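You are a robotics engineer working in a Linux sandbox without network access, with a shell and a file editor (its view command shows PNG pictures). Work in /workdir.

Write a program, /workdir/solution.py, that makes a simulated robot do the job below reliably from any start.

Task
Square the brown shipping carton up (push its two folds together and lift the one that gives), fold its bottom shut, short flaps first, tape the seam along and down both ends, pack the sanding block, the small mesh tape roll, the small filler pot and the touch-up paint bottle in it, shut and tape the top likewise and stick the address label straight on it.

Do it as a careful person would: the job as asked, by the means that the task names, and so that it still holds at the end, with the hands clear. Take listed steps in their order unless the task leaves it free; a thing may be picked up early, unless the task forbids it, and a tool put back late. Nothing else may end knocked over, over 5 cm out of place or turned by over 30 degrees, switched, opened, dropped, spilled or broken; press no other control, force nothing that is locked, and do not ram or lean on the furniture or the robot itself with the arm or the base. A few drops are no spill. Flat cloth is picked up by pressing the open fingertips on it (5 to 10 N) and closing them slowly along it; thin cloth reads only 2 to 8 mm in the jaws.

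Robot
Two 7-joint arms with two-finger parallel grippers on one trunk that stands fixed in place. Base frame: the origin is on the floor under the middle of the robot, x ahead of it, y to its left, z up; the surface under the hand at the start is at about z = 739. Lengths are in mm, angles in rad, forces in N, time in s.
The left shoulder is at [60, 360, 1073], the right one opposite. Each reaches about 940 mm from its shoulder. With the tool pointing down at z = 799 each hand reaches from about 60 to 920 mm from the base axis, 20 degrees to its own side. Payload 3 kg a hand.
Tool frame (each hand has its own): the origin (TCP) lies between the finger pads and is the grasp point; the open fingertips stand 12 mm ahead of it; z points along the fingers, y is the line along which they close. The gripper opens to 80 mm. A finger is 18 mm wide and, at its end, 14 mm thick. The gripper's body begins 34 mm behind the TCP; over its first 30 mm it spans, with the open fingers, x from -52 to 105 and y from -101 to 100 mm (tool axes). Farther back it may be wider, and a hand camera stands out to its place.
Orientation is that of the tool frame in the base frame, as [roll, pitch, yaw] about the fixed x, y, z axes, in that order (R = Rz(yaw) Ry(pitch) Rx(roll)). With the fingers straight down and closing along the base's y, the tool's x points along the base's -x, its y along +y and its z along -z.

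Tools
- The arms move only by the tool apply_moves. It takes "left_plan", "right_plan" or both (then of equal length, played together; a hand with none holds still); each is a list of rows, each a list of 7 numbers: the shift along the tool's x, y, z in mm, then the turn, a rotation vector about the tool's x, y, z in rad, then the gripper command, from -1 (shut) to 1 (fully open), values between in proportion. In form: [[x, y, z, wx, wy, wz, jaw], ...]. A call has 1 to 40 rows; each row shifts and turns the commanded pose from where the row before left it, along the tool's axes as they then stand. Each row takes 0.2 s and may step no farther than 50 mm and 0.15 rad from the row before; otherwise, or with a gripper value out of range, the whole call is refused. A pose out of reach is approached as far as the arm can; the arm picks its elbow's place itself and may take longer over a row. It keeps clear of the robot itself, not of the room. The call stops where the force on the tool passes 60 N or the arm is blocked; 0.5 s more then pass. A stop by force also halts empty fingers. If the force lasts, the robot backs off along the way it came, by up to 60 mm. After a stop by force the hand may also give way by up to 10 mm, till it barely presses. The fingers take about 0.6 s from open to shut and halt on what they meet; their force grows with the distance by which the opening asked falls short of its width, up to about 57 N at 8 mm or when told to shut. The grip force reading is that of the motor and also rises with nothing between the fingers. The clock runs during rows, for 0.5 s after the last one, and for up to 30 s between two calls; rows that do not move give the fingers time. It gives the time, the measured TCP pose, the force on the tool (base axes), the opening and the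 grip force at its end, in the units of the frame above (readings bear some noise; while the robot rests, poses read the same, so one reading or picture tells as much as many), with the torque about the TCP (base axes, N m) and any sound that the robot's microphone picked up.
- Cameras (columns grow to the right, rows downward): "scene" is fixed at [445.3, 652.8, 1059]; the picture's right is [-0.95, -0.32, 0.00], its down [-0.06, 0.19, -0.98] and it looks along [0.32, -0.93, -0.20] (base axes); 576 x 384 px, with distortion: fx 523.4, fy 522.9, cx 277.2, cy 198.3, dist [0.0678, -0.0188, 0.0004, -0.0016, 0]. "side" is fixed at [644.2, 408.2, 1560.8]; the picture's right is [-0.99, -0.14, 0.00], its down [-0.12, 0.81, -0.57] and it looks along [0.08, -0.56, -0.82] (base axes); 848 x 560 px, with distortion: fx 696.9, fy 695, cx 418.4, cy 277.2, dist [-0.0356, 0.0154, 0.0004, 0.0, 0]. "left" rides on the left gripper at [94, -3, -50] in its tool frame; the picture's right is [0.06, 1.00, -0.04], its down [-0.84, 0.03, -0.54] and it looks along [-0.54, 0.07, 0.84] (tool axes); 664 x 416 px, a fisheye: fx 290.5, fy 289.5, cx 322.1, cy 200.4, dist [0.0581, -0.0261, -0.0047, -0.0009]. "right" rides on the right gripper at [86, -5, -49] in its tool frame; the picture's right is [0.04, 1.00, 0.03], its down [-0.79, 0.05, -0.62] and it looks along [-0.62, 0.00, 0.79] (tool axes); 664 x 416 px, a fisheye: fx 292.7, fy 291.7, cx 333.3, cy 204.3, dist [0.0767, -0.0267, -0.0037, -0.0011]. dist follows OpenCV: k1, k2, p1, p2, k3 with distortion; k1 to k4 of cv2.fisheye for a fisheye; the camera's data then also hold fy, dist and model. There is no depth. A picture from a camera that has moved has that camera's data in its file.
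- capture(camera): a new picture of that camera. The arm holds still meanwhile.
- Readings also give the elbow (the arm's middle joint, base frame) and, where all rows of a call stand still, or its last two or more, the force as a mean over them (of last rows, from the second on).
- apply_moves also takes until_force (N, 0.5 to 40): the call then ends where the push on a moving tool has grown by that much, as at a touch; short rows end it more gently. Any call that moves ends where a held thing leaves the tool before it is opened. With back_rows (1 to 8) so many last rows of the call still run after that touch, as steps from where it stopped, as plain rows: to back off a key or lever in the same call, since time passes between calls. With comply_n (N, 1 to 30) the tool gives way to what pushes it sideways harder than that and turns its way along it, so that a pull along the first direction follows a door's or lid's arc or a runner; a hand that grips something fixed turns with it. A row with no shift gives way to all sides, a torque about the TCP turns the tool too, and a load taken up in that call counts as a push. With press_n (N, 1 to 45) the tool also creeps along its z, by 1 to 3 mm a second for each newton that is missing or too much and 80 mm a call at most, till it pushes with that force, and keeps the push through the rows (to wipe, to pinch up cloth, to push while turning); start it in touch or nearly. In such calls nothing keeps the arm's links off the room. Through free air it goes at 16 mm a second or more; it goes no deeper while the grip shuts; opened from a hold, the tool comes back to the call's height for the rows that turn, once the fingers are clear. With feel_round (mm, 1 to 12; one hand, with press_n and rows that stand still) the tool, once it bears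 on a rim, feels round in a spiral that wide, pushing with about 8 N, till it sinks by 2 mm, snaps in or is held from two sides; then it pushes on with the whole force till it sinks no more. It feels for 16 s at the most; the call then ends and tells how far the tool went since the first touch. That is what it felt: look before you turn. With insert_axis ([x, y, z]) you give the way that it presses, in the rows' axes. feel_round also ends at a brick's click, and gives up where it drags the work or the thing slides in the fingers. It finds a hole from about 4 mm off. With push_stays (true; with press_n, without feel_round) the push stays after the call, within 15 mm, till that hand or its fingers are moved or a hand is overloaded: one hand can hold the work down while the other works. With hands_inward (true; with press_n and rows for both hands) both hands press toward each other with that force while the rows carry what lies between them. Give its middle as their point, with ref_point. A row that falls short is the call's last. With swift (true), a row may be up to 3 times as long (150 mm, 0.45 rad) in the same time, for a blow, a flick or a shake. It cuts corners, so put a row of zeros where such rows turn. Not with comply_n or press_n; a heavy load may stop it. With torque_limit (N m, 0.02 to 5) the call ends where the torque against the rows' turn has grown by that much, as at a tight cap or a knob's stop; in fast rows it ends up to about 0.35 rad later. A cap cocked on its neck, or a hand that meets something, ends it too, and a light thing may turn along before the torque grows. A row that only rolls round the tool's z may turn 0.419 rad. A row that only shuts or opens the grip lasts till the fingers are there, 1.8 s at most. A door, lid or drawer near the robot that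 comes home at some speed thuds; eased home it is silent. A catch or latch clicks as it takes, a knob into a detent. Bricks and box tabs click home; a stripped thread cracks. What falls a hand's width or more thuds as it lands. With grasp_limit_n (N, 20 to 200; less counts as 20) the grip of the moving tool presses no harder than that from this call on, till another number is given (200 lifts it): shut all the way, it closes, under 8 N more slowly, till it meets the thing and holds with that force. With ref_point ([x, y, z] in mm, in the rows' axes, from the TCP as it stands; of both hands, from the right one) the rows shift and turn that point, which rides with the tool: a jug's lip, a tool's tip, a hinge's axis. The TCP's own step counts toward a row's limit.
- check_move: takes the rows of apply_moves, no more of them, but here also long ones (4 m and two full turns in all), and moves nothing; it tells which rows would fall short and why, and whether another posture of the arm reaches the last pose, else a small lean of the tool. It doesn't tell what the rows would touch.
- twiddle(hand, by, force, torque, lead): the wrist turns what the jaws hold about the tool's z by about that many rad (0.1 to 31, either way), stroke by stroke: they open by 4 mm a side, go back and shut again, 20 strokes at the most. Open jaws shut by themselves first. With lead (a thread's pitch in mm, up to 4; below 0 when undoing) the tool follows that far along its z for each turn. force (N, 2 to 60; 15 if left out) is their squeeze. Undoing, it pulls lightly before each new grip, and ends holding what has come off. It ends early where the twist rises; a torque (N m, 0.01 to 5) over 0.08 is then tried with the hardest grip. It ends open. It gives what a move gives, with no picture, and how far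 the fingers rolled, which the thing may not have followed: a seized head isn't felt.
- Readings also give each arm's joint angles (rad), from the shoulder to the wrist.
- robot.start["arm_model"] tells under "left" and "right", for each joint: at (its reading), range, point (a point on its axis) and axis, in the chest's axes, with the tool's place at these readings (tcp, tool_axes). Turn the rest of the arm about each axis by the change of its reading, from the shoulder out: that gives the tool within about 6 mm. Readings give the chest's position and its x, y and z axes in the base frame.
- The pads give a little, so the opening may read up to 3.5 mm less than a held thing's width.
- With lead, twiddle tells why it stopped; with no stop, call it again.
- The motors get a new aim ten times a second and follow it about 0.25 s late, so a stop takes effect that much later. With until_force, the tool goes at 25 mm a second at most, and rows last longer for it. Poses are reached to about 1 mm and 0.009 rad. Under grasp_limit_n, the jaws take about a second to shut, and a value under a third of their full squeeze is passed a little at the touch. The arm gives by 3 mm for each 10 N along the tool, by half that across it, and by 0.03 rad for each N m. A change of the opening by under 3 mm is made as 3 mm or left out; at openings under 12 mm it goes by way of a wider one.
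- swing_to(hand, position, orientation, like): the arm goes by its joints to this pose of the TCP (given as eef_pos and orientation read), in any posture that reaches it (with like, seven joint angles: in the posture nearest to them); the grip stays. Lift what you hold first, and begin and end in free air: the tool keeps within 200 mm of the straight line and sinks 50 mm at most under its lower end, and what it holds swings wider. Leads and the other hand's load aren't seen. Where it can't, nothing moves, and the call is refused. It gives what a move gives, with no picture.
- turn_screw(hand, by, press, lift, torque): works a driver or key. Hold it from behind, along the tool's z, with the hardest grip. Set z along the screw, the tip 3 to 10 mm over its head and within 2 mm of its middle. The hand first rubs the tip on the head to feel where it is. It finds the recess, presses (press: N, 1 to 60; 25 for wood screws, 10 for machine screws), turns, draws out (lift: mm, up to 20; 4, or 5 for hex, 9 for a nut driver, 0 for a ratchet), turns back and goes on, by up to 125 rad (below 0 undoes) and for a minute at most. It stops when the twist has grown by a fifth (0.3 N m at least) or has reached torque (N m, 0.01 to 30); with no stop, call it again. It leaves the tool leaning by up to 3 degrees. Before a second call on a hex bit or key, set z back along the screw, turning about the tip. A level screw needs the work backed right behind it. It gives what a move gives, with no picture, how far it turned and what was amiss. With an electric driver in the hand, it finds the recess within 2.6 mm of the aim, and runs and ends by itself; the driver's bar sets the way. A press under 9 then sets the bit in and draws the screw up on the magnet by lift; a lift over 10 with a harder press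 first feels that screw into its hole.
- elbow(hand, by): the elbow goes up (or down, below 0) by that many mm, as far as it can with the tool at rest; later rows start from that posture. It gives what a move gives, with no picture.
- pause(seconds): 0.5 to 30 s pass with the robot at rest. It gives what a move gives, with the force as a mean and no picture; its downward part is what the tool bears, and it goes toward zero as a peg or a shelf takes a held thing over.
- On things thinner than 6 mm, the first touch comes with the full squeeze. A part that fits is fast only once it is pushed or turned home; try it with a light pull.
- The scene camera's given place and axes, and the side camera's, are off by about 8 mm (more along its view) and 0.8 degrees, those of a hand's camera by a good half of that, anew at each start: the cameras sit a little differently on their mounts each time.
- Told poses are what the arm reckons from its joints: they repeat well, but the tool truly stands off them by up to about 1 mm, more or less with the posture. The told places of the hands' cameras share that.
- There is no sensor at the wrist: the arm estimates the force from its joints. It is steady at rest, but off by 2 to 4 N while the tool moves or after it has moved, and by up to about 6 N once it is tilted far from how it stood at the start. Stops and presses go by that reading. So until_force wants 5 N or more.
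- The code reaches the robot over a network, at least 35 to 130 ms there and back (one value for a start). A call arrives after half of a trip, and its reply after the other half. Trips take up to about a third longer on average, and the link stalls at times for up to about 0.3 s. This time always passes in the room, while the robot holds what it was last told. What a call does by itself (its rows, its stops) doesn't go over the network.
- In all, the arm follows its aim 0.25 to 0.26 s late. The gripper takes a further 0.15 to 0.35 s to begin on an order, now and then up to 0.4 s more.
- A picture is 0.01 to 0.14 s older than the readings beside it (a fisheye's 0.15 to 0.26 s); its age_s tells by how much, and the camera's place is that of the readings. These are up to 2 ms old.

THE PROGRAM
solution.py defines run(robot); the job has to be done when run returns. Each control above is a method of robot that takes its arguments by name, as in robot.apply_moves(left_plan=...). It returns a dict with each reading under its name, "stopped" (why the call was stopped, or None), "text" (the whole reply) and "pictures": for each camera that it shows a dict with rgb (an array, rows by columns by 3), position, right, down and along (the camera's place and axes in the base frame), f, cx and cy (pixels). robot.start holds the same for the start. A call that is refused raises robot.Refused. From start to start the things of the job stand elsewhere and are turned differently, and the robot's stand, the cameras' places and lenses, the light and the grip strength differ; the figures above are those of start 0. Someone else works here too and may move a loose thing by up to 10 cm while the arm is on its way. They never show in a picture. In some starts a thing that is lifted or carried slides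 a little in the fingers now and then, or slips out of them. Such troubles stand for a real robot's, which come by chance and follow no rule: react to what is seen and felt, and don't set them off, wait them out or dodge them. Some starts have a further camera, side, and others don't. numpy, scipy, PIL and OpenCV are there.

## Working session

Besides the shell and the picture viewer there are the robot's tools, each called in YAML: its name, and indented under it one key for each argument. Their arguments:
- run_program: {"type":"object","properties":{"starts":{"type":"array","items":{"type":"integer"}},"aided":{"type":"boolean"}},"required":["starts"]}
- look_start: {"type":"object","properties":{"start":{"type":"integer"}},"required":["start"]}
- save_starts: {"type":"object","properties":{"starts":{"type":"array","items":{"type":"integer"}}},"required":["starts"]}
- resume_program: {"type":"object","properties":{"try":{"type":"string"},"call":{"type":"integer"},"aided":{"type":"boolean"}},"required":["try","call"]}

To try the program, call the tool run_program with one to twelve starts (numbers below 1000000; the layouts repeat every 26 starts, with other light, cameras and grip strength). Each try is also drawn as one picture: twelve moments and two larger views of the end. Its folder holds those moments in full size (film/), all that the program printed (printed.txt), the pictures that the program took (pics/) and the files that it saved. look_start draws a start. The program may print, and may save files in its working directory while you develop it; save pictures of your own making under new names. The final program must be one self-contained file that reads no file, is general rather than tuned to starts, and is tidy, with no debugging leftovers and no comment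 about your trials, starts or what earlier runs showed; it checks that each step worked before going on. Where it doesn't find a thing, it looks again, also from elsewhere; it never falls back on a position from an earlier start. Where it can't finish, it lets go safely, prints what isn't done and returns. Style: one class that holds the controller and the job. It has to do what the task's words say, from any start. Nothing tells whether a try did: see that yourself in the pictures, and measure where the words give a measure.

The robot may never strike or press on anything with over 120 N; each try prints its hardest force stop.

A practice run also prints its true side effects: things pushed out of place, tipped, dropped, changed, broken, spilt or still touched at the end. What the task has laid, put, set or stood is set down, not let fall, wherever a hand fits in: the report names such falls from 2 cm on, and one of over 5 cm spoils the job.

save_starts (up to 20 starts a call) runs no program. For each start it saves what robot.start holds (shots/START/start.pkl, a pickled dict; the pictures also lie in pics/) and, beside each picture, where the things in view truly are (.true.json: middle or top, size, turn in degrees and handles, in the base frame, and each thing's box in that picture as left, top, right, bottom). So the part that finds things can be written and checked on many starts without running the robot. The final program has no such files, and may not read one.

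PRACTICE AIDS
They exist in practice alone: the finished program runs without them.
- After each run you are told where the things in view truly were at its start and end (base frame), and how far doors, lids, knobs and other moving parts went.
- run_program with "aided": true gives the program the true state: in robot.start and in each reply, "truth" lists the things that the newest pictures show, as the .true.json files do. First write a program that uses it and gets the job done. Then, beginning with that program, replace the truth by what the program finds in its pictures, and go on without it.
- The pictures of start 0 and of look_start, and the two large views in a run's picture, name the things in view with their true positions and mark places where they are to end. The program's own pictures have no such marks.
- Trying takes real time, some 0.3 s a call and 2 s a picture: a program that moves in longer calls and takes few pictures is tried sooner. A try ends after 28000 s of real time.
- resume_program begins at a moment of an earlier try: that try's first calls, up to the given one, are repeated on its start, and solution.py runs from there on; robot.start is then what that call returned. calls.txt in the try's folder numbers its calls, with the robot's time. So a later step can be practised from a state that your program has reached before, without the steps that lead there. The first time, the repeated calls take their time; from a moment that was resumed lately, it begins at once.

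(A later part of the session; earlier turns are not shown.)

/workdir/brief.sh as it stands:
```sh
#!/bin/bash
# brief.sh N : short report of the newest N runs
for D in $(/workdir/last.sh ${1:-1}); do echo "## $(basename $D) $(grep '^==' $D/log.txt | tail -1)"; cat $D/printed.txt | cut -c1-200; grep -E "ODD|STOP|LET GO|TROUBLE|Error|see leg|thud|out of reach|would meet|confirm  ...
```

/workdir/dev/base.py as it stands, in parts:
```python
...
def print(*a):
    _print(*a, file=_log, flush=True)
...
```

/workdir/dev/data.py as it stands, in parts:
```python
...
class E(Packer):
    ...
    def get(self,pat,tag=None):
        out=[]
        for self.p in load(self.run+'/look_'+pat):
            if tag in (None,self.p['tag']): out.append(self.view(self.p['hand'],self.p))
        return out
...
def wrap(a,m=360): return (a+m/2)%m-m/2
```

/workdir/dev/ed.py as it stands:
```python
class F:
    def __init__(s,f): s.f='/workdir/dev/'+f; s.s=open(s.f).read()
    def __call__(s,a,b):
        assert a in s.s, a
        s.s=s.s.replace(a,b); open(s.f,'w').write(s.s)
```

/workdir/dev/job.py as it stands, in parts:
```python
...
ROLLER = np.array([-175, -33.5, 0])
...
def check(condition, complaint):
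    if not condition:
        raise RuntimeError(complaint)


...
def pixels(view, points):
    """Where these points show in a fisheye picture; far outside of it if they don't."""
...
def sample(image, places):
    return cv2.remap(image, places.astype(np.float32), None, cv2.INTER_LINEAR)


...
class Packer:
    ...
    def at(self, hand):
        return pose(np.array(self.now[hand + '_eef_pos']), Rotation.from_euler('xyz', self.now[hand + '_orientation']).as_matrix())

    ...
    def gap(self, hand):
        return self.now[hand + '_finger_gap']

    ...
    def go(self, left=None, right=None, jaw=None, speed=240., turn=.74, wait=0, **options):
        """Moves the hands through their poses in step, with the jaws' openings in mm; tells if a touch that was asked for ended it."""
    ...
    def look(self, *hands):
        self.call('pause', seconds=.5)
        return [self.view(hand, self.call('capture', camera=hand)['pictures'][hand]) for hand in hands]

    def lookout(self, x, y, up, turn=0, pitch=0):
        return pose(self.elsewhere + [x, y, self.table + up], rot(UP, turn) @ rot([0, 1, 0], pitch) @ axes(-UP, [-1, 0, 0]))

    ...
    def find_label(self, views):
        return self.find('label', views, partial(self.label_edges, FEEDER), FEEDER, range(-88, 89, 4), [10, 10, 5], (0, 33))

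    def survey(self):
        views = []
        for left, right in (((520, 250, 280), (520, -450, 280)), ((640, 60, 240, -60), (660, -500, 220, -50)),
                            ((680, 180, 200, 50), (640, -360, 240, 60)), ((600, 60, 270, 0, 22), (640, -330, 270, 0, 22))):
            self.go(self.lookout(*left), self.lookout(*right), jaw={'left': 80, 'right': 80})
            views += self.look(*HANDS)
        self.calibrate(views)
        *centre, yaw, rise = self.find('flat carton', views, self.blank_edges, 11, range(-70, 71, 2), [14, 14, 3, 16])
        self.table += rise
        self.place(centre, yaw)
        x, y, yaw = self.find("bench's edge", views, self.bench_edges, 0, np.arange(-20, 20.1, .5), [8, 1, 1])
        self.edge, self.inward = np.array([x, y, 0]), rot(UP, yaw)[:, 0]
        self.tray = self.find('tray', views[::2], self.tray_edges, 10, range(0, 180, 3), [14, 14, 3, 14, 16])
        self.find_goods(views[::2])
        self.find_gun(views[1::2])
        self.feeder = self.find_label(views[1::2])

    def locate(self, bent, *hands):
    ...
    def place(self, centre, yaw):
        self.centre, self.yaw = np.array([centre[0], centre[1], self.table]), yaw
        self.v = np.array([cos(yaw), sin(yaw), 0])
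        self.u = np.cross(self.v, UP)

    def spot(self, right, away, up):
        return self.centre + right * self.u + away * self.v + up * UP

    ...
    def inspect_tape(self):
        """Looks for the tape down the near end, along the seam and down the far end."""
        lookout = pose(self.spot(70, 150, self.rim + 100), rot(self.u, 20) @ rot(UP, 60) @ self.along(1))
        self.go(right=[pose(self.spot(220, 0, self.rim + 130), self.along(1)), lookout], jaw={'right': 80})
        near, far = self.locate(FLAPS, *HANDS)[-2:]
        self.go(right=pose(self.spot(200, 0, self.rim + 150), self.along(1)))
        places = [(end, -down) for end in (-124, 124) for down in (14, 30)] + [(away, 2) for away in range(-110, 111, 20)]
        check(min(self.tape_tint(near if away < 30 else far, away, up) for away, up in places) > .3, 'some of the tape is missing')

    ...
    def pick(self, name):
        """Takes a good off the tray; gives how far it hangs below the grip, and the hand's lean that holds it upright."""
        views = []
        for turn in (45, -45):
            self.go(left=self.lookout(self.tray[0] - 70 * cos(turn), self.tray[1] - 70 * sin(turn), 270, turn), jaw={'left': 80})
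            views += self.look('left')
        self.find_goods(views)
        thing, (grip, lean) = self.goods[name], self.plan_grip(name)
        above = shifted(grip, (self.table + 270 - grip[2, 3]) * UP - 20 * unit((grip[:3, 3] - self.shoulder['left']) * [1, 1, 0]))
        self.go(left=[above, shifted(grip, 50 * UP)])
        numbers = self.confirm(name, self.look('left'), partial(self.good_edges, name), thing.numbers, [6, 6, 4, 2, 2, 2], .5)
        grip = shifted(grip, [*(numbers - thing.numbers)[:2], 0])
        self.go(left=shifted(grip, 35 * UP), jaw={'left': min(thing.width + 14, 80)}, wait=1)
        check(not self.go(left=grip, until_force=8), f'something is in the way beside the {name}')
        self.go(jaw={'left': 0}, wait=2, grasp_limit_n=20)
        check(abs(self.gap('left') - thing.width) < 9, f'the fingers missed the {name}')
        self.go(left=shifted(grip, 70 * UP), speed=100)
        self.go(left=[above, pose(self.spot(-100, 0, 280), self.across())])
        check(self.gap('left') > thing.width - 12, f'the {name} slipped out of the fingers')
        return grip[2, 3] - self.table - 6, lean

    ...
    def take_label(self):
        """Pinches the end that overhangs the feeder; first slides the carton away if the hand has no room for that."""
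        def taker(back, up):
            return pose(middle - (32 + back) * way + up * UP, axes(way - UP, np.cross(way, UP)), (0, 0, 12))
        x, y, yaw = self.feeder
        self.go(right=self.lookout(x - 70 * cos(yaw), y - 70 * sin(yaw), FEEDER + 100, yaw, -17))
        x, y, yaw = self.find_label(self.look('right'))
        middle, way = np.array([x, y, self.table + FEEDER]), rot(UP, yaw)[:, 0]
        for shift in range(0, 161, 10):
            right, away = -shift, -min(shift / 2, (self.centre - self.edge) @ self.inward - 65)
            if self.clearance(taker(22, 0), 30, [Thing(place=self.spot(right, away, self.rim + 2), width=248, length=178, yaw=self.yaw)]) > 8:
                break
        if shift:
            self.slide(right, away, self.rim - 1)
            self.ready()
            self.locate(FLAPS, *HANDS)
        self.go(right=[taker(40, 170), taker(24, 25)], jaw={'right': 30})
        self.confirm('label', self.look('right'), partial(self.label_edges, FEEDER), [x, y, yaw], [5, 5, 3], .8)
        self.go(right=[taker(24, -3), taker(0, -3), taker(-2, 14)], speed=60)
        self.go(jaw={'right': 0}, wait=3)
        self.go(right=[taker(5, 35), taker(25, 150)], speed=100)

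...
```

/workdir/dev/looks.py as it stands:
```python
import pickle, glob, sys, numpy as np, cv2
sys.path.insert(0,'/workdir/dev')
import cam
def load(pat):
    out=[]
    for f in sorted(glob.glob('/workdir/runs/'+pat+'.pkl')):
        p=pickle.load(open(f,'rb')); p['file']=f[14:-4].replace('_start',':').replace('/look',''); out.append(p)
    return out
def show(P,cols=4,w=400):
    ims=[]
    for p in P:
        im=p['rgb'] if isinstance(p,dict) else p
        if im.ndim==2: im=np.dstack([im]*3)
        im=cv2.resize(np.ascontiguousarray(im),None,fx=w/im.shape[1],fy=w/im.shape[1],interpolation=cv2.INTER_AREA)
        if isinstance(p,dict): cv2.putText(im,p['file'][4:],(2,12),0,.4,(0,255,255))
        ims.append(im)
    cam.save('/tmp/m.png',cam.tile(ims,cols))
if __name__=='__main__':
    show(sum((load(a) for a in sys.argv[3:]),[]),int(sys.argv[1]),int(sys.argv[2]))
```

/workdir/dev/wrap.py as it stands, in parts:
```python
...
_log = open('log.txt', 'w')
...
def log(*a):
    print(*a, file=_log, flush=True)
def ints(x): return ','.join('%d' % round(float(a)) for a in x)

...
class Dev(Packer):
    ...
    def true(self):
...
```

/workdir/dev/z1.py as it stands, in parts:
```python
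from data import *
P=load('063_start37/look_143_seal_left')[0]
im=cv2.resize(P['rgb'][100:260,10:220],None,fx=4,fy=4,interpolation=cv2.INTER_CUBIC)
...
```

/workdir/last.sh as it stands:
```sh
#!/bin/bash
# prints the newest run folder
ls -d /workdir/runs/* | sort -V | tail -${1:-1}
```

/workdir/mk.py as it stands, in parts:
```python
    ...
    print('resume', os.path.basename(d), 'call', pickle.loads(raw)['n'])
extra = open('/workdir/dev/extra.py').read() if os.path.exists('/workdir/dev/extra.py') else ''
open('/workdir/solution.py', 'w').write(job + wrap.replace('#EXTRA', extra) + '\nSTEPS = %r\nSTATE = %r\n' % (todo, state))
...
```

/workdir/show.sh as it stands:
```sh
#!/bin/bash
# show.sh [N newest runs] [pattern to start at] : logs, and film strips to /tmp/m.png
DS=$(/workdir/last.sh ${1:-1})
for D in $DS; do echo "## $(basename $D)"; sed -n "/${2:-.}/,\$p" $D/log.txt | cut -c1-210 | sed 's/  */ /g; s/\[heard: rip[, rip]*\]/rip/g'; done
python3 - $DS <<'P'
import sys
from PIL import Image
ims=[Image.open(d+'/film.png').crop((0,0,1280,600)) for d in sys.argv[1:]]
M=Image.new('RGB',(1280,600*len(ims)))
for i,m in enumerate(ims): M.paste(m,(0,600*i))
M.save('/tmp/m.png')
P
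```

run_program:
  starts: [12,27]
  aided: true

```text
start 12: the program ran to its end; ended at 485 s after 265 calls; force stops 0; side effects: owner block is still touched; picture: runs/067_start12/film.png
truly, at the start (base frame, mm): brown shipping carton middle [686.0, 55.0, 745.0], turned -87.0 degrees; sanding block middle [857.0, 401.0, 762.0], turned 63.0 degrees; brown shipping carton inside top [642.0, 53.0, 832.0], turned -87.0 degrees; small mesh tape roll middle [887.0, 317.0, 772.0], turned 113.0 degrees; small filler pot middle [729.0, 311.0, 774.0], turned 29.0 degrees; touch-up paint bottle middle [705.0, 420.0, 779.0], turned -174.0 degrees; address label middle [929.0, -190.0, 818.0], turned -92.0 degrees; brown shipping carton back bottom flap middle [601.0, -119.0, 755.0], turned to 0.0 degrees (shut 90.0, open 0.0); brown shipping carton right bottom flap middle [607.0, -154.0, 748.0], turned to -0.0 degrees (shut 90.0, open 0.0); brown shipping carton back wall middle [695.0, -115.0, 755.0], turned to 178.0 degrees (shut 90.0, open 0.0); brown shipping carton right wall middle [697.0, -150.0, 748.0], turned to 2.0 degrees (shut 90.0, open 0.0); brown shipping carton front bottom flap middle [593.0, 50.0, 745.0], turned to 0.0 degrees (shut 90.0, open 0.0); brown shipping carton left bottom flap middle [595.0, 86.0, 752.0], turned to 0.0 degrees (shut 90.0, open 0.0); brown shipping carton left wall middle [685.0, 90.0, 752.0], turned to 2.0 degrees (shut 90.0, open 0.0); brown shipping carton back top flap middle [789.0, -110.0, 755.0], turned to 0.0 degrees (shut 90.0, open 0.0); brown shipping carton right top flap middle [787.0, -145.0, 748.0], turned to -0.0 degrees (shut 90.0, open 0.0)
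truly, at the end (base frame, mm): brown shipping carton middle [661.0, -16.0, 796.0], turned -11.0 degrees; sanding block middle [852.0, 390.0, 762.0], turned 63.0 degrees; brown shipping carton inside top [645.0, -102.0, 751.0], turned -11.0 degrees; small mesh tape roll middle [582.0, -124.0, 773.0], turned 65.0 degrees; small filler pot middle [651.0, -68.0, 771.0], turned 169.0 degrees; touch-up paint bottle middle [667.0, -137.0, 779.0], turned 147.0 degrees; address label middle [929.0, -190.0, 818.0], turned -92.0 degrees; touch-up goods board middle [811.0, 374.0, 749.0], turned 93.0 degrees; orange crew t-shirt middle [835.0, 666.0, 787.0], its own corners (two of the hem, then the upper outer ends) [[741.0, 661.0, 747.0], [847.0, 684.0, 745.0], [750.0, 540.0, 755.0], [769.0, 728.0, 744.0]], the middle of its top edge [944.0, 630.0, 748.0], 12% lying open; brown shipping carton back top flap middle [634.0, -187.0, 889.0], turned to 1.3 degrees (shut 90.0, open 0.0); carton leaflet middle [1086.0, 135.0, 876.0], turned -92.0 degrees; brown shipping carton left top flap middle [528.0, -79.0, 886.0], turned to 0.1 degrees (shut 90.0, open 0.0); brown shipping carton back wall middle [634.0, -188.0, 796.0], turned to 91.9 degrees (shut 90.0, open 0.0); brown shipping carton right top flap middle [767.0, -125.0, 886.0], turned to 0.3 degrees (shut 90.0, open 0.0); fan housing middle [896.0, 491.0, 391.0], turned -42.0 degrees; brown shipping carton front top flap middle [661.0, -17.0, 889.0], turned to 0.4 degrees (shut 90.0, open 0.0)
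truly, parts that move: brown shipping carton back bottom flap turns from 90 (shut) to 0 (open) degrees: 0 at the start, -0.1 to 90.3 on the way, 90.2 at the end; brown shipping carton right bottom flap turns from 90 (shut) to 0 (open) degrees: -0 at the start, -0 to 91.8 on the way, 89.9 at the end; brown shipping carton back wall turns from 90 (shut) to 0 (open) degrees: 178 at the start, 88.8 to 178 on the way, 91.9 at the end; brown shipping carton right wall turns from 90 (shut) to 0 (open) degrees: 2 at the start, 2 to 91.2 on the way, 88.1 at the end; brown shipping carton front bottom flap turns from 90 (shut) to 0 (open) degrees: 0 at the start, -4.2 to 90.3 on the way, 90.2 at the end; brown shipping carton left bottom flap turns from 90 (shut) to 0 (open) degrees: 0 at the start, 0 to 95.4 on the way, 89.9 at the end; brown shipping carton left wall turns from 90 (shut) to 0 (open) degrees: 2 at the start, 2 to 91.2 on the way, 88.1 at the end; brown shipping carton back top flap turns from 90 (shut) to 0 (open) degrees: 0 at the start, 0 to 5.3 on the way, 1.3 at the end
Trying again: the fingers missed the block.
Trying again: the fingers missed the block.
Trying again: the fingers missed the block.
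Trying again: the fingers missed the block.
CRASH pack

start 27: the program ran to its end; ended at 480 s after 261 calls; force stops 0; side effects: owner goods is still touched; picture: runs/067_start27/film.png
truly, at the start (base frame, mm): brown shipping carton middle [629.0, -192.0, 736.0], turned -102.0 degrees; sanding block middle [679.0, 27.0, 753.0], turned 90.0 degrees; brown shipping carton inside top [586.0, -183.0, 822.0], turned -102.0 degrees; small mesh tape roll middle [676.0, 120.0, 764.0], turned 81.0 degrees; small filler pot middle [846.0, 81.0, 768.0], turned 75.0 degrees; touch-up paint bottle middle [813.0, 13.0, 774.0], turned -70.0 degrees; address label middle [820.0, -469.0, 809.0], turned -102.0 degrees; brown shipping carton back bottom flap middle [503.0, -339.0, 745.0], turned to 0.0 degrees (shut 90.0, open 0.0); brown shipping carton right bottom flap middle [499.0, -374.0, 739.0], turned to -0.0 degrees (shut 90.0, open 0.0); brown shipping carton back wall middle [594.0, -359.0, 745.0], turned to 178.0 degrees (shut 90.0, open 0.0); touch-up goods board middle [759.0, 66.0, 740.0], turned -95.0 degrees; brown shipping carton front bottom flap middle [538.0, -173.0, 736.0], turned to 0.0 degrees (shut 90.0, open 0.0); brown shipping carton left bottom flap middle [549.0, -139.0, 743.0], turned to 0.0 degrees (shut 90.0, open 0.0); brown shipping carton back top flap middle [686.0, -378.0, 745.0], turned to 0.0 degrees (shut 90.0, open 0.0); brown shipping carton left wall middle [637.0, -158.0, 743.0], turned to 2.0 degrees (shut 90.0, open 0.0); brown shipping carton front top flap middle [721.0, -212.0, 736.0], turned to 0.0 degrees (shut 90.0, open 0.0)
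truly, at the end (base frame, mm): brown shipping carton middle [612.0, -90.0, 786.0], turned -11.0 degrees; sanding block middle [679.0, 23.0, 753.0], turned 90.0 degrees; brown shipping carton inside top [595.0, -175.0, 742.0], turned -11.0 degrees; small mesh tape roll middle [542.0, -197.0, 765.0], turned 40.0 degrees; small filler pot middle [609.0, -146.0, 765.0], turned -156.0 degrees; touch-up paint bottle middle [615.0, -207.0, 773.0], turned -98.0 degrees; address label middle [820.0, -469.0, 809.0], turned -102.0 degrees; touch-up goods board middle [761.0, 69.0, 740.0], turned -95.0 degrees; brown shipping carton front bottom flap middle [603.0, -132.0, 736.0], turned to 90.2 degrees (shut 90.0, open 0.0); brown shipping carton front top flap middle [612.0, -90.0, 880.0], turned to 0.4 degrees (shut 90.0, open 0.0); brown shipping carton right bottom flap middle [674.0, -192.0, 739.0], turned to 89.9 degrees (shut 90.0, open 0.0); brown shipping carton right wall middle [717.0, -199.0, 786.0], turned to 88.1 degrees (shut 90.0, open 0.0); brown shipping carton left bottom flap middle [520.0, -158.0, 739.0], turned to 89.9 degrees (shut 90.0, open 0.0); brown shipping carton right top flap middle [718.0, -199.0, 876.0], turned to -1.3 degrees (shut 90.0, open 0.0); brown shipping carton back bottom flap middle [591.0, -219.0, 736.0], turned to 90.2 degrees (shut 90.0, open 0.0); brown shipping carton left wall middle [478.0, -151.0, 786.0], turned to 88.1 degrees (shut 90.0, open 0.0)
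truly, parts that move: brown shipping carton back bottom flap turns from 90 (shut) to 0 (open) degrees: 0 at the start, 0 to 90.3 on the way, 90.2 at the end; brown shipping carton right bottom flap turns from 90 (shut) to 0 (open) degrees: -0 at the start, -0 to 92.1 on the way, 89.9 at the end; brown shipping carton back wall turns from 90 (shut) to 0 (open) degrees: 178 at the start, 89.3 to 178 on the way, 91.9 at the end; brown shipping carton front bottom flap turns from 90 (shut) to 0 (open) degrees: 0 at the start, -3.8 to 90.3 on the way, 90.2 at the end; brown shipping carton left bottom flap turns from 90 (shut) to 0 (open) degrees: 0 at the start, 0 to 95.1 on the way, 89.9 at the end; brown shipping carton back top flap turns from 90 (shut) to 0 (open) degrees: 0 at the start, 0 to 4.7 on the way, 1.3 at the end; brown shipping carton left wall turns from 90 (shut) to 0 (open) degrees: 2 at the start, 2 to 90.7 on the way, 88.1 at the end; brown shipping carton front top flap turns from 90 (shut) to 0 (open) degrees: 0 at the start, 0 to 5.7 on the way, 0.4 at the end
Trying again: the fingers missed the block.
Trying again: the fingers missed the block.
Trying again: something is in the way beside the block.
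Trying again: something is in the way beside the block.
CRASH pack
```

```bash
cd /workdir; ./brief.sh 2
```

```text
## 067_start12 == pack t=277
Trying again: the fingers missed the block.
Trying again: the fingers missed the block.
Trying again: the fingers missed the block.
Trying again: the fingers missed the block.
CRASH pack
 ODD find label [-67.7 -19.2 89.3] q0.59 s0.09
 ODD tape -124 -14 0.34
 see leg -124 [0.3 0.4 0.4]
 see leg 124 [0.7 0.7 0. ]
LET GO the fingers missed the block
LET GO the fingers missed the block
LET GO the fingers missed the block
LET GO the fingers missed the block
 raise RuntimeError(complaint)
RuntimeError: the fingers missed the block
 if self.setbacks > 3: raise KeyError('too many setbacks')
KeyError: 'too many setbacks'
## 067_start27 == pack t=277
Trying again: the fingers missed the block.
Trying again: the fingers missed the block.
Trying again: something is in the way beside the block.
Trying again: something is in the way beside the block.
CRASH pack
 ODD tape -124 -14 0.54
 see leg -124 [0.5 0.5 0.5]
 see leg 124 [1. 0.9 0. ]
LET GO the fingers missed the block
LET GO the fingers missed the block
LET GO something is in the way beside the block
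LET GO something is in the way beside the block
 raise RuntimeError(complaint)
RuntimeError: something is in the way beside the block
 if self.setbacks > 3: raise KeyError('too many setbacks')
KeyError: 'too many setbacks'
```

```bash
cd /workdir && sed -n '/== pack/,$p' runs/067_start12/log.txt | head -84 | cut -c1-170 | sed 's/  */ /g' | grep -v "see find"; grep -n "label" runs/067_start12/log.txt; grep "roll_on\|tape:" runs/067_start12/log.txt | cut -c1-170;  grep "roll_on" runs/067_start27/log.txt | cut -c1-170
```

```text
== pack t=277
142 ready:559 L -1,1,2 R 0,0,-2 | c=-1,0,53 y-1 th88 
 see carton c=1,0,53 y0 th88 q0.48
146 pick:918 L 0,1,0 R 1,-1,-1 | c=1,0,53 y0 th88 
149 pick:918 L -1,1,1 R 0,-1,-1 | c=1,0,53 y0 th88 
152 pick:923 L 0,1,0 R 0,-1,0 | c=1,0,53 y0 th88 
 see confirm roll [0.4 0. 0. ] q1.12 
155 pick:926 L 1,1,0 R 0,-1,0 | c=1,0,53 y0 th88 
156 pick:927 L 1,2,2 R 0,-1,0 | c=1,0,53 y0 th88 
157 pick:928 L 1,1,2 R 0,-1,0 | c=1,0,53 y0 th88 gripl 54/17 
158 pick:930 L 0,1,0 R 0,-1,0 | c=1,0,53 y0 th88 roll -454,161,98 t0 gripl 54/17 
159 pick:931 L -1,-1,0 R 0,-1,0 | c=1,0,53 y0 th88 roll -101,-5,260 t18 gripl 54/17 
160 stow:946 L -3,1,1 R -1,0,-1 | c=1,0,53 y0 th88 roll 21,1,240 t18 
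161 stow:948 L 1,-1,2 R -1,0,-1 | c=1,0,53 y0 th88 roll 35,-41,62 t21 
162 stow:949 L 0,1,2 R -1,0,-1 | c=1,0,53 y0 th88 roll 35,-41,37 t21 10 (left hand): the force on the tool changed by as much as 
163 stow:950 L -1,0,2 R -1,0,-1 | c=1,0,53 y0 th88 roll 34,-47,30 t0 
164 stow:951 L -1,-1,1 R 0,-1,0 | c=1,0,53 y0 th88 
165 stow:952 L 1,0,3 R 0,-1,-1 | c=1,0,53 y0 th88 
166 pick:918 L -1,0,1 R 0,-1,-1 | c=1,0,53 y0 th88 
169 pick:918 L 0,0,1 R 1,-2,-1 | c=1,0,53 y0 th88 
172 pick:923 L -1,0,2 R 0,-1,0 | c=1,0,53 y0 th88 
 see confirm bottle [ 0.2 -0.9 -0. ] q1.04 
175 pick:926 L 1,0,2 R 1,-2,0 | c=1,0,53 y0 th88 
176 pick:927 L 0,1,3 R 1,-2,0 | c=1,0,53 y0 th88 
177 pick:928 L 0,1,3 R 1,-2,0 | c=1,0,53 y0 th88 gripl 49/18 
178 pick:930 L 0,0,0 R 1,-2,0 | c=1,0,53 y0 th88 bottle -523,-38,106 t0 gripl 49/17 
179 pick:931 L 1,0,-1 R 0,0,0 | c=1,0,53 y0 th88 bottle -100,-4,259 t6 gripl 49/17 
180 stow:946 L 0,0,0 R 1,-1,0 | c=1,0,53 y0 th88 bottle 22,0,239 t6 
181 stow:948 L 2,1,1 R 1,-1,0 | c=1,0,53 y0 th88 bottle 32,24,58 t7 
182 stow:949 L 1,0,0 R 1,-1,1 | c=1,0,53 y0 th88 bottle 32,25,36 t7 10 (left hand): the force on the tool changed by as much as 
183 stow:950 L 1,0,0 R 1,0,1 | c=1,0,53 y0 th88 roll 34,-61,30 t0 
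184 stow:951 L 1,1,2 R 1,-1,1 | c=1,-1,53 y0 th88 
185 stow:952 L -1,1,2 R 1,-1,0 | c=1,-1,53 y0 th88 
186 pick:918 L 2,0,3 R 0,-2,-1 | c=1,-1,53 y0 th88 
189 pick:918 L 0,-1,1 R 2,-2,-1 | c=1,-1,53 y0 th88 
192 pick:923 L -1,2,2 R 1,0,0 | c=1,-1,53 y0 th88 
 see confirm pot [ 1.8 -1.4 -0. ] q1.12 
195 pick:926 L -2,1,3 R 1,0,-1 | c=1,-1,53 y0 th88 
196 pick:927 L 0,0,2 R 1,0,0 | c=1,-1,53 y0 th88 
197 pick:928 L 0,0,2 R 1,0,0 | c=1,-1,53 y0 th88 gripl 59/18 
198 pick:930 L 1,1,0 R 1,0,0 | c=1,-1,53 y0 th88 pot -422,7,100 t0 gripl 59/18 
199 pick:931 L -1,0,0 R 0,0,0 | c=1,-1,53 y0 th88 pot -100,-3,265 t6 gripl 59/18 
200 stow:946 L -2,0,0 R -1,0,0 | c=1,-1,53 y0 th88 pot -24,1,245 t5 
201 stow:948 L 1,1,2 R 1,-1,-1 | c=1,-1,53 y0 th88 pot -33,-3,50 t0 
202 stow:949 L 0,1,2 R 1,0,0 | c=1,-1,53 y0 th88 pot -33,-2,28 t0 10 (left hand): the force on the tool changed by as much as 
203 stow:950 L 0,1,2 R 0,-1,-1 | c=1,-1,53 y0 th88 
204 stow:951 L 1,-1,3 R 0,-1,0 | c=1,-1,53 y0 th88 
205 stow:952 L 0,1,3 R 0,-1,0 | c=1,-1,53 y0 th88 
206 pick:918 L 0,1,1 R 0,-1,0 | c=1,-1,53 y0 th88 
209 pick:918 L 0,0,2 R 0,-1,1 | c=1,-1,53 y0 th88 
212 pick:923 L 1,-1,2 R 0,0,1 | c=1,-1,53 y0 th88 
 see confirm block [ 1.4 -1.3 -0.3] q1.00 
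215 pick:926 L 0,0,-1 R 0,0,1 | c=1,-1,53 y0 th88 
216 pick:927 L 1,1,2 R -1,-1,1 | c=1,-1,53 y0 th88 
217 pick:928 L 1,2,4 R 0,-1,1 | c=1,-1,53 y0 th88 block -529,114,19 t0 gripl 38/16 
LET GO the fingers missed the block
218 let_go:275 L 0,1,1 R 0,-1,1 | c=1,-1,53 y0 th88 
219 let_go:276 L 2,-1,0 R -1,0,0 | c=1,-1,53 y0 th88 
220 let_go:275 L 2,0,0 R -1,-1,0 | c=1,-1,53 y0 th88 
221 let_go:276 L 1,-1,0 R 1,1,0 | c=1,-1,53 y0 th88 
222 pick:918 L -1,1,0 R 1,-2,0 | c=1,-1,53 y0 th88 
225 pick:918 L 1,1,2 R 1,-2,0 | c=1,-1,53 y0 th88 
228 pick:923 L 0,0,0 R 1,0,-1 | c=1,-1,53 y0 th88 
 see confirm block [ 0.4 -0.6 -0.6] q1.15 
231 pick:926 L 0,2,2 R 1,0,-1 | c=1,-1,53 y0 th88 
232 pick:927 L 0,2,1 R 1,-1,-1 | c=1,-1,53 y0 th88 
233 pick:928 L 1,1,3 R 1,0,-1 | c=1,-1,53 y0 th88 block -526,114,19 t0 gripl 38/13 
LET GO the fingers missed the block
234 let_go:275 L 1,1,0 R 1,0,-1 | c=1,-1,53 y0 th88 
235 let_go:276 L 0,1,1 R 1,0,-2 | c=1,-1,53 y0 th88 
236 let_go:275 L 0,2,1 R 1,0,-2 | c=1,-1,53 y0 th88 
237 let_go:276 L -1,2,2 R 1,-2,0 | c=1,-1,53 y0 th88 
238 pick:918 L -1,0,2 R 1,-1,0 | c=1,-1,53 y0 th88 
14:  ODD find label [-67.7 -19.2  89.3] q0.59 s0.09
250:    d.insist(step) if s.rstrip('2') in ('take_folds', 'seal', 'label') else step()
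102 tape:844 L 2,1,13 R 0,0,-6 | c=2,1,137 y0 th88 gun -33,18,1 roller 1,151,137   
103 roll_on:834 L 1,-6,14 R 0,4,-9 | c=3,-2,137 y0 th88 gun -33,18,1 roller 2,129,181    [heard: rip]
104 roll_on:834 L 1,-2,12 R 0,1,4 | c=3,-1,137 y0 th88 gun -33,19,0 roller -2,82,200    [heard: rip]
105 tape:848 L -1,0,0 R -1,2,5 | c=2,-1,137 y0 th88 gun -33,19,0 roller -1,83,199   
106 tape:849 L -1,0,0 R 0,1,-4 | c=2,-1,137 y0 th88 gun -33,19,0 roller 0,-68,196    [heard: rip, rip, rip, rip]
107 tape:850 L 0,0,2 R 0,1,-6 | c=2,-1,137 y0 th88 gun -33,19,0 roller 0,-68,196   
108 tape:851 L 0,-5,16 R 0,1,-5 | c=2,-1,137 y0 th88 gun -33,19,0 roller 0,-69,196   
109 tape:853 L -1,3,14 R 0,-8,-7 | c=1,3,137 y1 th88 gun -34,18,0 roller -2,-132,172    [heard: rip, rip]
110 roll_on:834 L -1,3,14 R 0,-7,-6 | c=1,3,137 y1 th88 gun -34,18,0 roller -2,-132,142    [heard: rip]
111 tape:857 L -1,0,14 R 0,-3,-8 | c=1,2,137 y1 th88 gun -34,17,0 roller 1,-130,143    [heard: snap]
112 tape:858 L -1,0,15 R 0,0,-8 | c=1,2,137 y1 th88 gun -34,17,0 roller 1,-159,145   
113 tape:859 L 2,0,1 R -1,0,-7 | c=1,2,137 y1 th88 gun -35,17,0 roller 250,0,285   
114 tape:860 L -1,0,2 R -1,0,-7 | c=1,2,137 y1 th88 gun -35,17,-1 roller 250,0,286   
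119 inspect_tape:866 L 1,0,3 R 0,-2,-1 | c=1,2,137 y1 th88   
123 inspect_tape:868 L 2,0,2 R 1,0,0 | c=-2,-1,137 y0 th88   
103 roll_on:834 L -1,-7,14 R -2,8,-10 | c=2,-4,136 y1 th88 gun -33,17,0 roller 1,130,182    [heard: rip]
104 roll_on:834 L -1,-3,12 R -1,2,2 | c=1,-3,136 y1 th88 gun -33,17,1 roller -2,80,200    [heard: rip, rip]
110 roll_on:834 L -1,7,11 R -2,-9,-6 | c=-1,2,136 y2 th88 gun -33,17,1 roller -1,-133,141    [heard: rip]
```

```bash
cd /workdir/dev && cat > z2.py <<'E'
from data import *
ims=[]
for r in ('063_start37','067_start12','067_start27'):
    e=E(r); V=e.get('*','inspect_tape'); T=V[0].picture['T']
    c=(np.array(T['C']['centre'])+T['C back wall']['centre'])/2; e.place(c,wrap(T['C']['yaw']+10,180)-10)
    for v,end in zip(V[:2],(-124,124)):
        a,h=np.meshgrid(np.arange(-100,100),np.arange(210,100,-1))
        im=sample(v.picture['rgb'],pixels(v,e.spot(a[...,None],end,h[...,None]))).copy()
        for k in (0,20,40,60): im[210-188+k,135:145]=(0,255,255)
        ims.append(cv2.resize(im,(400,250)))
e=E('067_start12'); V=e.get('*','survey')
ims+=[cv2.resize(v.picture['rgb'],(400,250)) for v in V[2:8]]
show(ims,4,400)
E
python3 z2.py
```

```text
(no output)
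```

View /tmp/m.png

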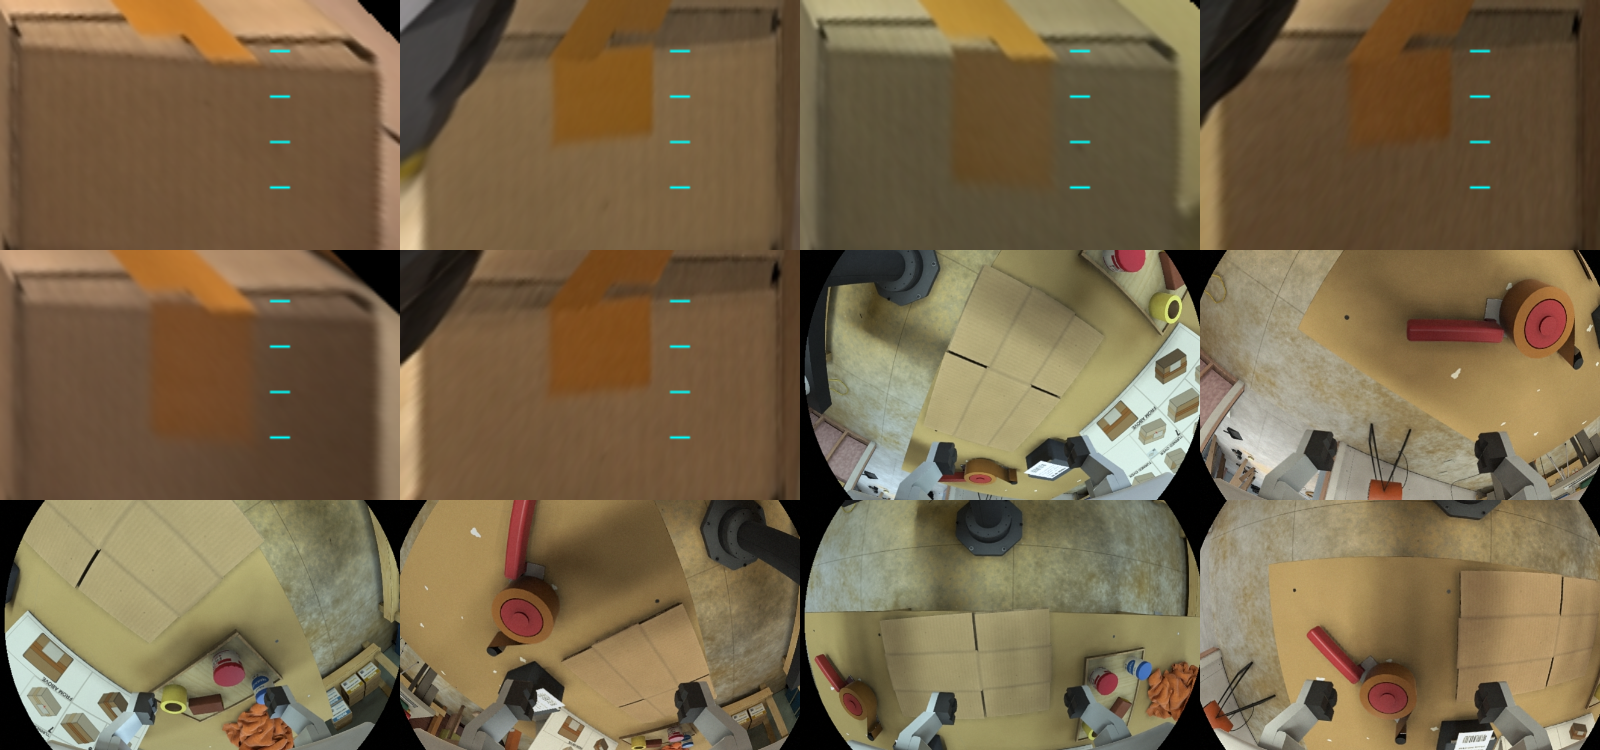

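```bash
cd /workdir/dev && cat > z3.py <<'E'
from data import *
import json
for s in range(13):
    T={t['name']:t for f in glob.glob('/workdir/shots/%d/pics/*.true.json'%s) for t in (lambda j: j if isinstance(j,list) else j.get('things',j))(json.load(open(f)))}
    print(s, np.round(T['address label']['centre'][:2]), round(T['address label']['yaw']+90), end='; ')
ims=[]
for r in ('063_start37','067_start12','067_start27'):
    e=E(r); v=e.get('*','inspect_tape')[1]
    ims.append(cv2.resize(v.picture['rgb'][:240,20:400],None,fx=2,fy=2,interpolation=cv2.INTER_CUBIC))
show(ims[1:],2,760)
E
python3 z3.py
```

```text
0 [ 844. -407.] -11; 1 [ 820. -469.] -12; 2 [ 892. -353.] -17; 3 [ 894. -264.] -19; 4 [ 914. -329.] 0; 5 [ 890. -291.] 1; 6 [ 888. -326.] -18; 7 [ 955. -223.] 13; 8 [ 884. -267.] 4; 9 [ 868. -306.] -17; 10 [ 937. -215.] 0; 11 [ 867. -390.] -14; 12 [ 929. -190.] -2; 
```

View /tmp/m.png

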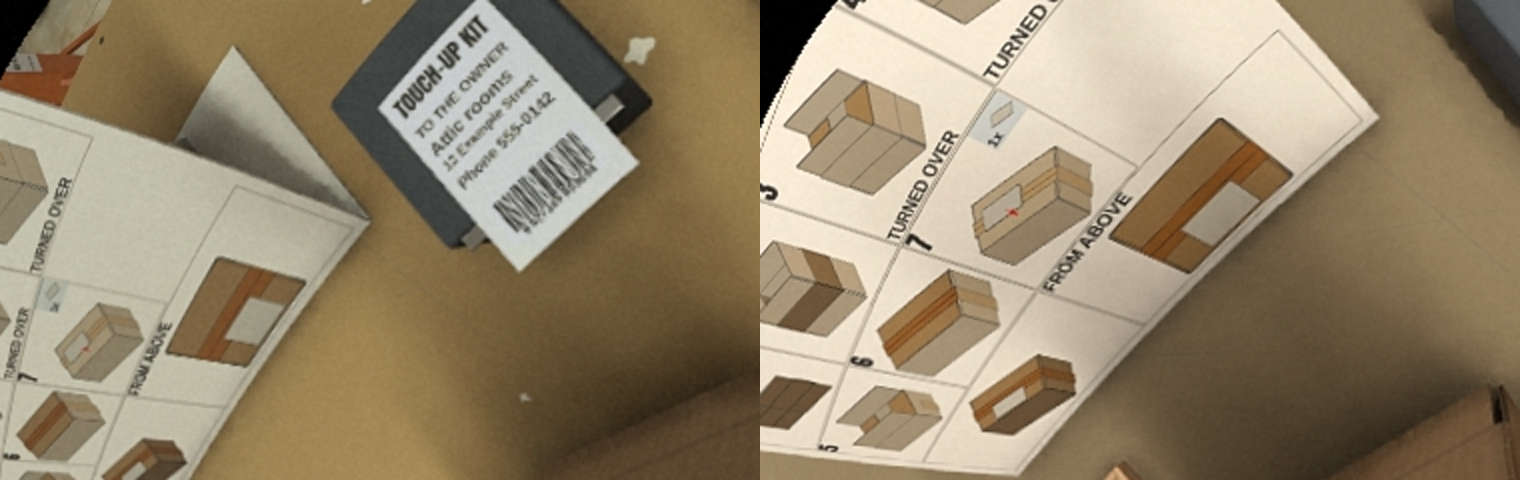

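```bash
cd /workdir/dev && python3 - <<'E'
from ed import F
rep=F('job.py')
rep('''        self.feeder = self.find_label(views[1::2])
''','')
rep('''check(abs(self.gap('left') - thing.width) < 9, f'the fingers missed the {name}')''','''check(thing.width / 2 < self.gap('left') < thing.width + 9, f'the fingers missed the {name}')''')
rep('''check(self.gap('left') > thing.width - 12,''','''check(self.gap('left') > thing.width / 2,''')
rep('''for away, up in places) > .3,''','''for away, up in places) > .15,''')
rep('''        x, y, yaw = self.feeder
''','''        views = []
        for y in (-260, -420):
            self.go(right=self.lookout(750, y, 270, 0, -17))
            views += self.look('right')
        x, y, yaw = self.find_label(views)
''')
from data import *
st=load('063_start37/look_143_seal_left')[0]['state']; s=pickle.load(open('../runs/063_start37/after_seal.pkl','rb'))
open('extra.py','w').write('''
    def far(self):
        self.place(%r, %r); self.gun = np.array(%r)
        self.roller = ROLLER; self.jaw = {'left': 42, 'right': 0}; gun = self.gun_pose
        self.aim = {'right': gun(150, -49, 74), 'left': self.at('left')}
        def step(T):
            self.heard = []; Packer.go(self, right=T, speed=30)
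            H = self.at('right'); _log.write(' %%s%%s' %% (ints((self.F() @ (H[:3, 3] + H[:3, :3] @ self.roller - self.centre))[1:] - [0, 186]), '!' * len(self.heard))); return self.heard
        for start in (-49, -51, -53, -56, -60, -64):
            log('\\nstart', start)
            step(gun(145, start, 74))
            got = [step(gun(122, z, 74)) for z in range(start, -35, 4)]
            if any(got): break
            step(gun(145, -36, 74))
        for z in range(-32, -3, 4): step(gun(122, z, 74))
        log()
''' % (st['centre'].tolist(), float(st['yaw']), s['gun'].tolist()))
E
cd .. && ./mk.py 63 seal far
```

```text
resume 063_start37 call 97
```

resume_program:
  try: "063_start37"
  call: 124
  aided: true

```text
start 37: the program ran to its end; ended at 277 s after 54 calls; force stops 0; side effects: owner carton back bottom is still touched; owner carton front bottom is still touched; owner gun is still touched; picture: runs/068_start37/film.png
truly, at the start (base frame, mm): brown shipping carton middle [745.0, -183.0, 748.0], turned -131.0 degrees; sanding block middle [701.0, 80.0, 764.0], turned 71.0 degrees; brown shipping carton inside top [711.0, -154.0, 835.0], turned -131.0 degrees; small mesh tape roll middle [849.0, 84.0, 775.0], turned 29.0 degrees; small filler pot middle [739.0, 137.0, 778.0], turned -75.0 degrees; touch-up paint bottle middle [822.0, 8.0, 785.0], turned 43.0 degrees; address label middle [867.0, -390.0, 821.0], turned -104.0 degrees; brown shipping carton back bottom flap middle [563.0, -250.0, 758.0], turned to 0.0 degrees (shut 90.0, open 0.0); brown shipping carton right bottom flap middle [542.0, -279.0, 751.0], turned to -0.0 degrees (shut 90.0, open 0.0); brown shipping carton back wall middle [633.0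, -311.0, 758.0], turned to 178.0 degrees (shut 90.0, open 0.0); touch-up goods board middle [777.0, 78.0, 752.0], turned -122.0 degrees; brown shipping carton front bottom flap middle [674.0, -121.0, 748.0], turned to 0.0 degrees (shut 90.0, open 0.0); brown shipping carton back top flap middle [704.0, -373.0, 758.0], turned to 0.0 degrees (shut 90.0, open 0.0); brown shipping carton left bottom flap middle [700.0, -97.0, 755.0], turned to 0.0 degrees (shut 90.0, open 0.0); brown shipping carton left wall middle [768.0, -157.0, 755.0], turned to 2.0 degrees (shut 90.0, open 0.0)
truly, at the end (base frame, mm): brown shipping carton middle [651.0, -37.0, 883.0], turned 171.0 degrees; sanding block middle [701.0, 80.0, 764.0], turned 71.0 degrees; brown shipping carton inside top [637.0, -123.0, 927.0], turned 171.0 degrees; small mesh tape roll middle [849.0, 84.0, 775.0], turned 29.0 degrees; small filler pot middle [739.0, 137.0, 778.0], turned -75.0 degrees; touch-up paint bottle middle [822.0, 8.0, 785.0], turned 43.0 degrees; address label middle [867.0, -390.0, 821.0], turned -104.0 degrees; brown shipping carton back bottom flap middle [624.0, -165.0, 933.0], turned to 90.3 degrees (shut 90.0, open 0.0); brown shipping carton front bottom flap middle [644.0, -80.0, 933.0], turned to 90.3 degrees (shut 90.0, open 0.0); red tape gun middle [770.0, -145.0, 1079.0], turned -15.0 degrees; brown shipping carton left bottom flap middle [712.0, -133.0, 930.0], turned to 90.0 degrees (shut 90.0, open 0.0); brown shipping carton right bottom flap middle [556.0, -112.0, 930.0], turned to 90.0 degrees (shut 90.0, open 0.0); brown shipping carton back wall middle [617.0, -208.0, 883.0], turned to 92.3 degrees (shut 90.0, open 0.0); brown shipping carton left wall middle [754.0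, -142.0, 883.0], turned to 87.7 degrees (shut 90.0, open 0.0); brown shipping carton right wall middle [514.0, -104.0, 883.0], turned to 87.7 degrees (shut 90.0, open 0.0); brown shipping carton back top flap middle [617.0, -208.0, 789.0], turned to -0.5 degrees (shut 90.0, open 0.0)
truly, parts that move: brown shipping carton back bottom flap turns from 90 (shut) to 0 (open) degrees: 0 at the start, 0 to 90.3 on the way, 90.3 at the end; brown shipping carton right bottom flap turns from 90 (shut) to 0 (open) degrees: -0 at the start, -0 to 92.4 on the way, 90 at the end; brown shipping carton back wall turns from 90 (shut) to 0 (open) degrees: 178 at the start, 88.9 to 178 on the way, 92.3 at the end; brown shipping carton front bottom flap turns from 90 (shut) to 0 (open) degrees: 0 at the start, -4.1 to 90.3 on the way, 90.3 at the end; brown shipping carton back top flap turns from 90 (shut) to 0 (open) degrees: 0 at the start, -0.6 to 2.2 on the way, -0.5 at the end; brown shipping carton left bottom flap turns from 90 (shut) to 0 (open) degrees: 0 at the start, 0 to 95.3 on the way, 90 at the end; brown shipping carton left wall turns from 90 (shut) to 0 (open) degrees: 2 at the start, 2 to 91.1 on the way, 87.7 at the end; brown shipping carton front top flap turns from 90 (shut) to 0 (open) degrees: 0 at the start, 0 to 1.4 on the way, 0.6 at the end
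```

```bash
cd /workdir && cat $(./last.sh)/log.txt
```

```text
== far t=224

start -49
 145,-48 133,-45 133,-44 131,-40 129,-35 145,-36
start -51
 145,-51 133,-47 133,-45 131,-42 130,-38 144,-36
start -53
 145,-53 133,-49 133,-47 132,-45 131,-41 129,-35 146,-35
start -56
 145,-56 133,-52 133,-50 132,-47 131,-43 130,-40 129,-35 145,-36
start -60
 145,-60 133,-57 133,-55 133,-51 132,-47 131,-44 130,-40 129,-36 145,-36
start -64
 145,-64 133,-60 133,-59 133,-56 133,-52 132,-48 131,-44 130,-41 129,-36 145,-36 130,-32! 128,-28 128,-24 128,-20 128,-16! 128,-12 128,-9 128,-5
```

```bash
cd /workdir/dev && sed -i 's/start, 74)/start, 84)/; s/z, 74)/z, 84)/; s/-36, 74)/-36, 84)/; s/(-49, -51, -53, -56, -60, -64)/(-45, -49, -51, -53, -56, -60, -64)/' extra.py && cd .. && ./mk.py 63 seal far
```

```text
resume 063_start37 call 97
```

resume_program:
  try: "063_start37"
  call: 124
  aided: true

```text
start 37: the program ran to its end; ended at 235 s after 12 calls; force stops 0; side effects: owner carton back bottom is still touched; owner carton front bottom is still touched; owner gun is still touched; picture: runs/069_start37/film.png
truly, at the start (base frame, mm): brown shipping carton middle [745.0, -183.0, 748.0], turned -131.0 degrees; sanding block middle [701.0, 80.0, 764.0], turned 71.0 degrees; brown shipping carton inside top [711.0, -154.0, 835.0], turned -131.0 degrees; small mesh tape roll middle [849.0, 84.0, 775.0], turned 29.0 degrees; small filler pot middle [739.0, 137.0, 778.0], turned -75.0 degrees; touch-up paint bottle middle [822.0, 8.0, 785.0], turned 43.0 degrees; address label middle [867.0, -390.0, 821.0], turned -104.0 degrees; brown shipping carton back bottom flap middle [563.0, -250.0, 758.0], turned to 0.0 degrees (shut 90.0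, open 0.0); brown shipping carton right bottom flap middle [542.0, -279.0, 751.0], turned to -0.0 degrees (shut 90.0, open 0.0); brown shipping carton back wall middle [633.0, -311.0, 758.0], turned to 178.0 degrees (shut 90.0, open 0.0); touch-up goods board middle [777.0, 78.0, 752.0], turned -122.0 degrees; brown shipping carton front bottom flap middle [674.0, -121.0, 748.0], turned to 0.0 degrees (shut 90.0, open 0.0); brown shipping carton back top flap middle [704.0, -373.0, 758.0], turned to 0.0 degrees (shut 90.0, open 0.0); brown shipping carton left bottom flap middle [700.0, -97.0, 755.0], turned to 0.0 degrees (shut 90.0, open 0.0); brown shipping carton left wall middle [768.0, -157.0, 755.0], turned to 2.0 degrees (shut 90.0, open 0.0)
truly, at the end (base frame, mm): brown shipping carton middle [655.0, -37.0, 883.0], turned 169.0 degrees; sanding block middle [701.0, 80.0, 764.0], turned 71.0 degrees; brown shipping carton inside top [639.0, -123.0, 927.0], turned 169.0 degrees; small mesh tape roll middle [849.0, 84.0, 775.0], turned 29.0 degrees; small filler pot middle [739.0, 137.0, 778.0], turned -75.0 degrees; touch-up paint bottle middle [822.0, 8.0, 785.0], turned 43.0 degrees; address label middle [867.0, -390.0, 821.0], turned -104.0 degrees; brown shipping carton back bottom flap middle [625.0, -164.0, 933.0], turned to 90.2 degrees (shut 90.0, open 0.0); red tape gun middle [796.0, -150.0, 1079.0], turned -13.0 degrees; brown shipping carton front bottom flap middle [647.0, -80.0, 933.0], turned to 90.2 degrees (shut 90.0, open 0.0); brown shipping carton left bottom flap middle [714.0, -135.0, 930.0], turned to 89.9 degrees (shut 90.0, open 0.0); brown shipping carton right bottom flap middle [558.0, -109.0, 930.0], turned to 89.9 degrees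 (shut 90.0, open 0.0); brown shipping carton left wall middle [756.0, -145.0, 883.0], turned to 87.7 degrees (shut 90.0, open 0.0); brown shipping carton right wall middle [516.0, -100.0, 883.0], turned to 87.7 degrees (shut 90.0, open 0.0); brown shipping carton front top flap middle [655.0, -38.0, 789.0], turned to 0.7 degrees (shut 90.0, open 0.0); brown shipping carton left top flap middle [756.0, -145.0, 793.0], turned to 0.1 degrees (shut 90.0, open 0.0)
truly, parts that move: brown shipping carton back bottom flap turns from 90 (shut) to 0 (open) degrees: 0 at the start, 0 to 90.2 on the way, 90.2 at the end; brown shipping carton right bottom flap turns from 90 (shut) to 0 (open) degrees: -0 at the start, -0 to 89.9 on the way, 89.9 at the end; brown shipping carton back wall turns from 90 (shut) to 0 (open) degrees: 178 at the start, 92.3 to 178 on the way, 92.3 at the end; brown shipping carton front bottom flap turns from 90 (shut) to 0 (open) degrees: 0 at the start, 0 to 90.2 on the way, 90.2 at the end; brown shipping carton back top flap turns from 90 (shut) to 0 (open) degrees: 0 at the start, 0 to 0.7 on the way, 0.7 at the end; brown shipping carton left bottom flap turns from 90 (shut) to 0 (open) degrees: 0 at the start, 0 to 89.9 on the way, 89.9 at the end; brown shipping carton left wall turns from 90 (shut) to 0 (open) degrees: 2 at the start, 2 to 87.7 on the way, 87.7 at the end; brown shipping carton right wall turns from 90 (shut) to 0 (open) degrees: 87.7 at the start, 87.7 to 87.7 on the way, 87.7 at the end
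```

```bash
cd /workdir && cat $(./last.sh)/log.txt
```

```text
== far t=224

start -45
 145,-45 128,-45! 128,-41 127,-37! 128,-32 127,-28 127,-24 127,-20 127,-16! 127,-12 127,-8 127,-3
```

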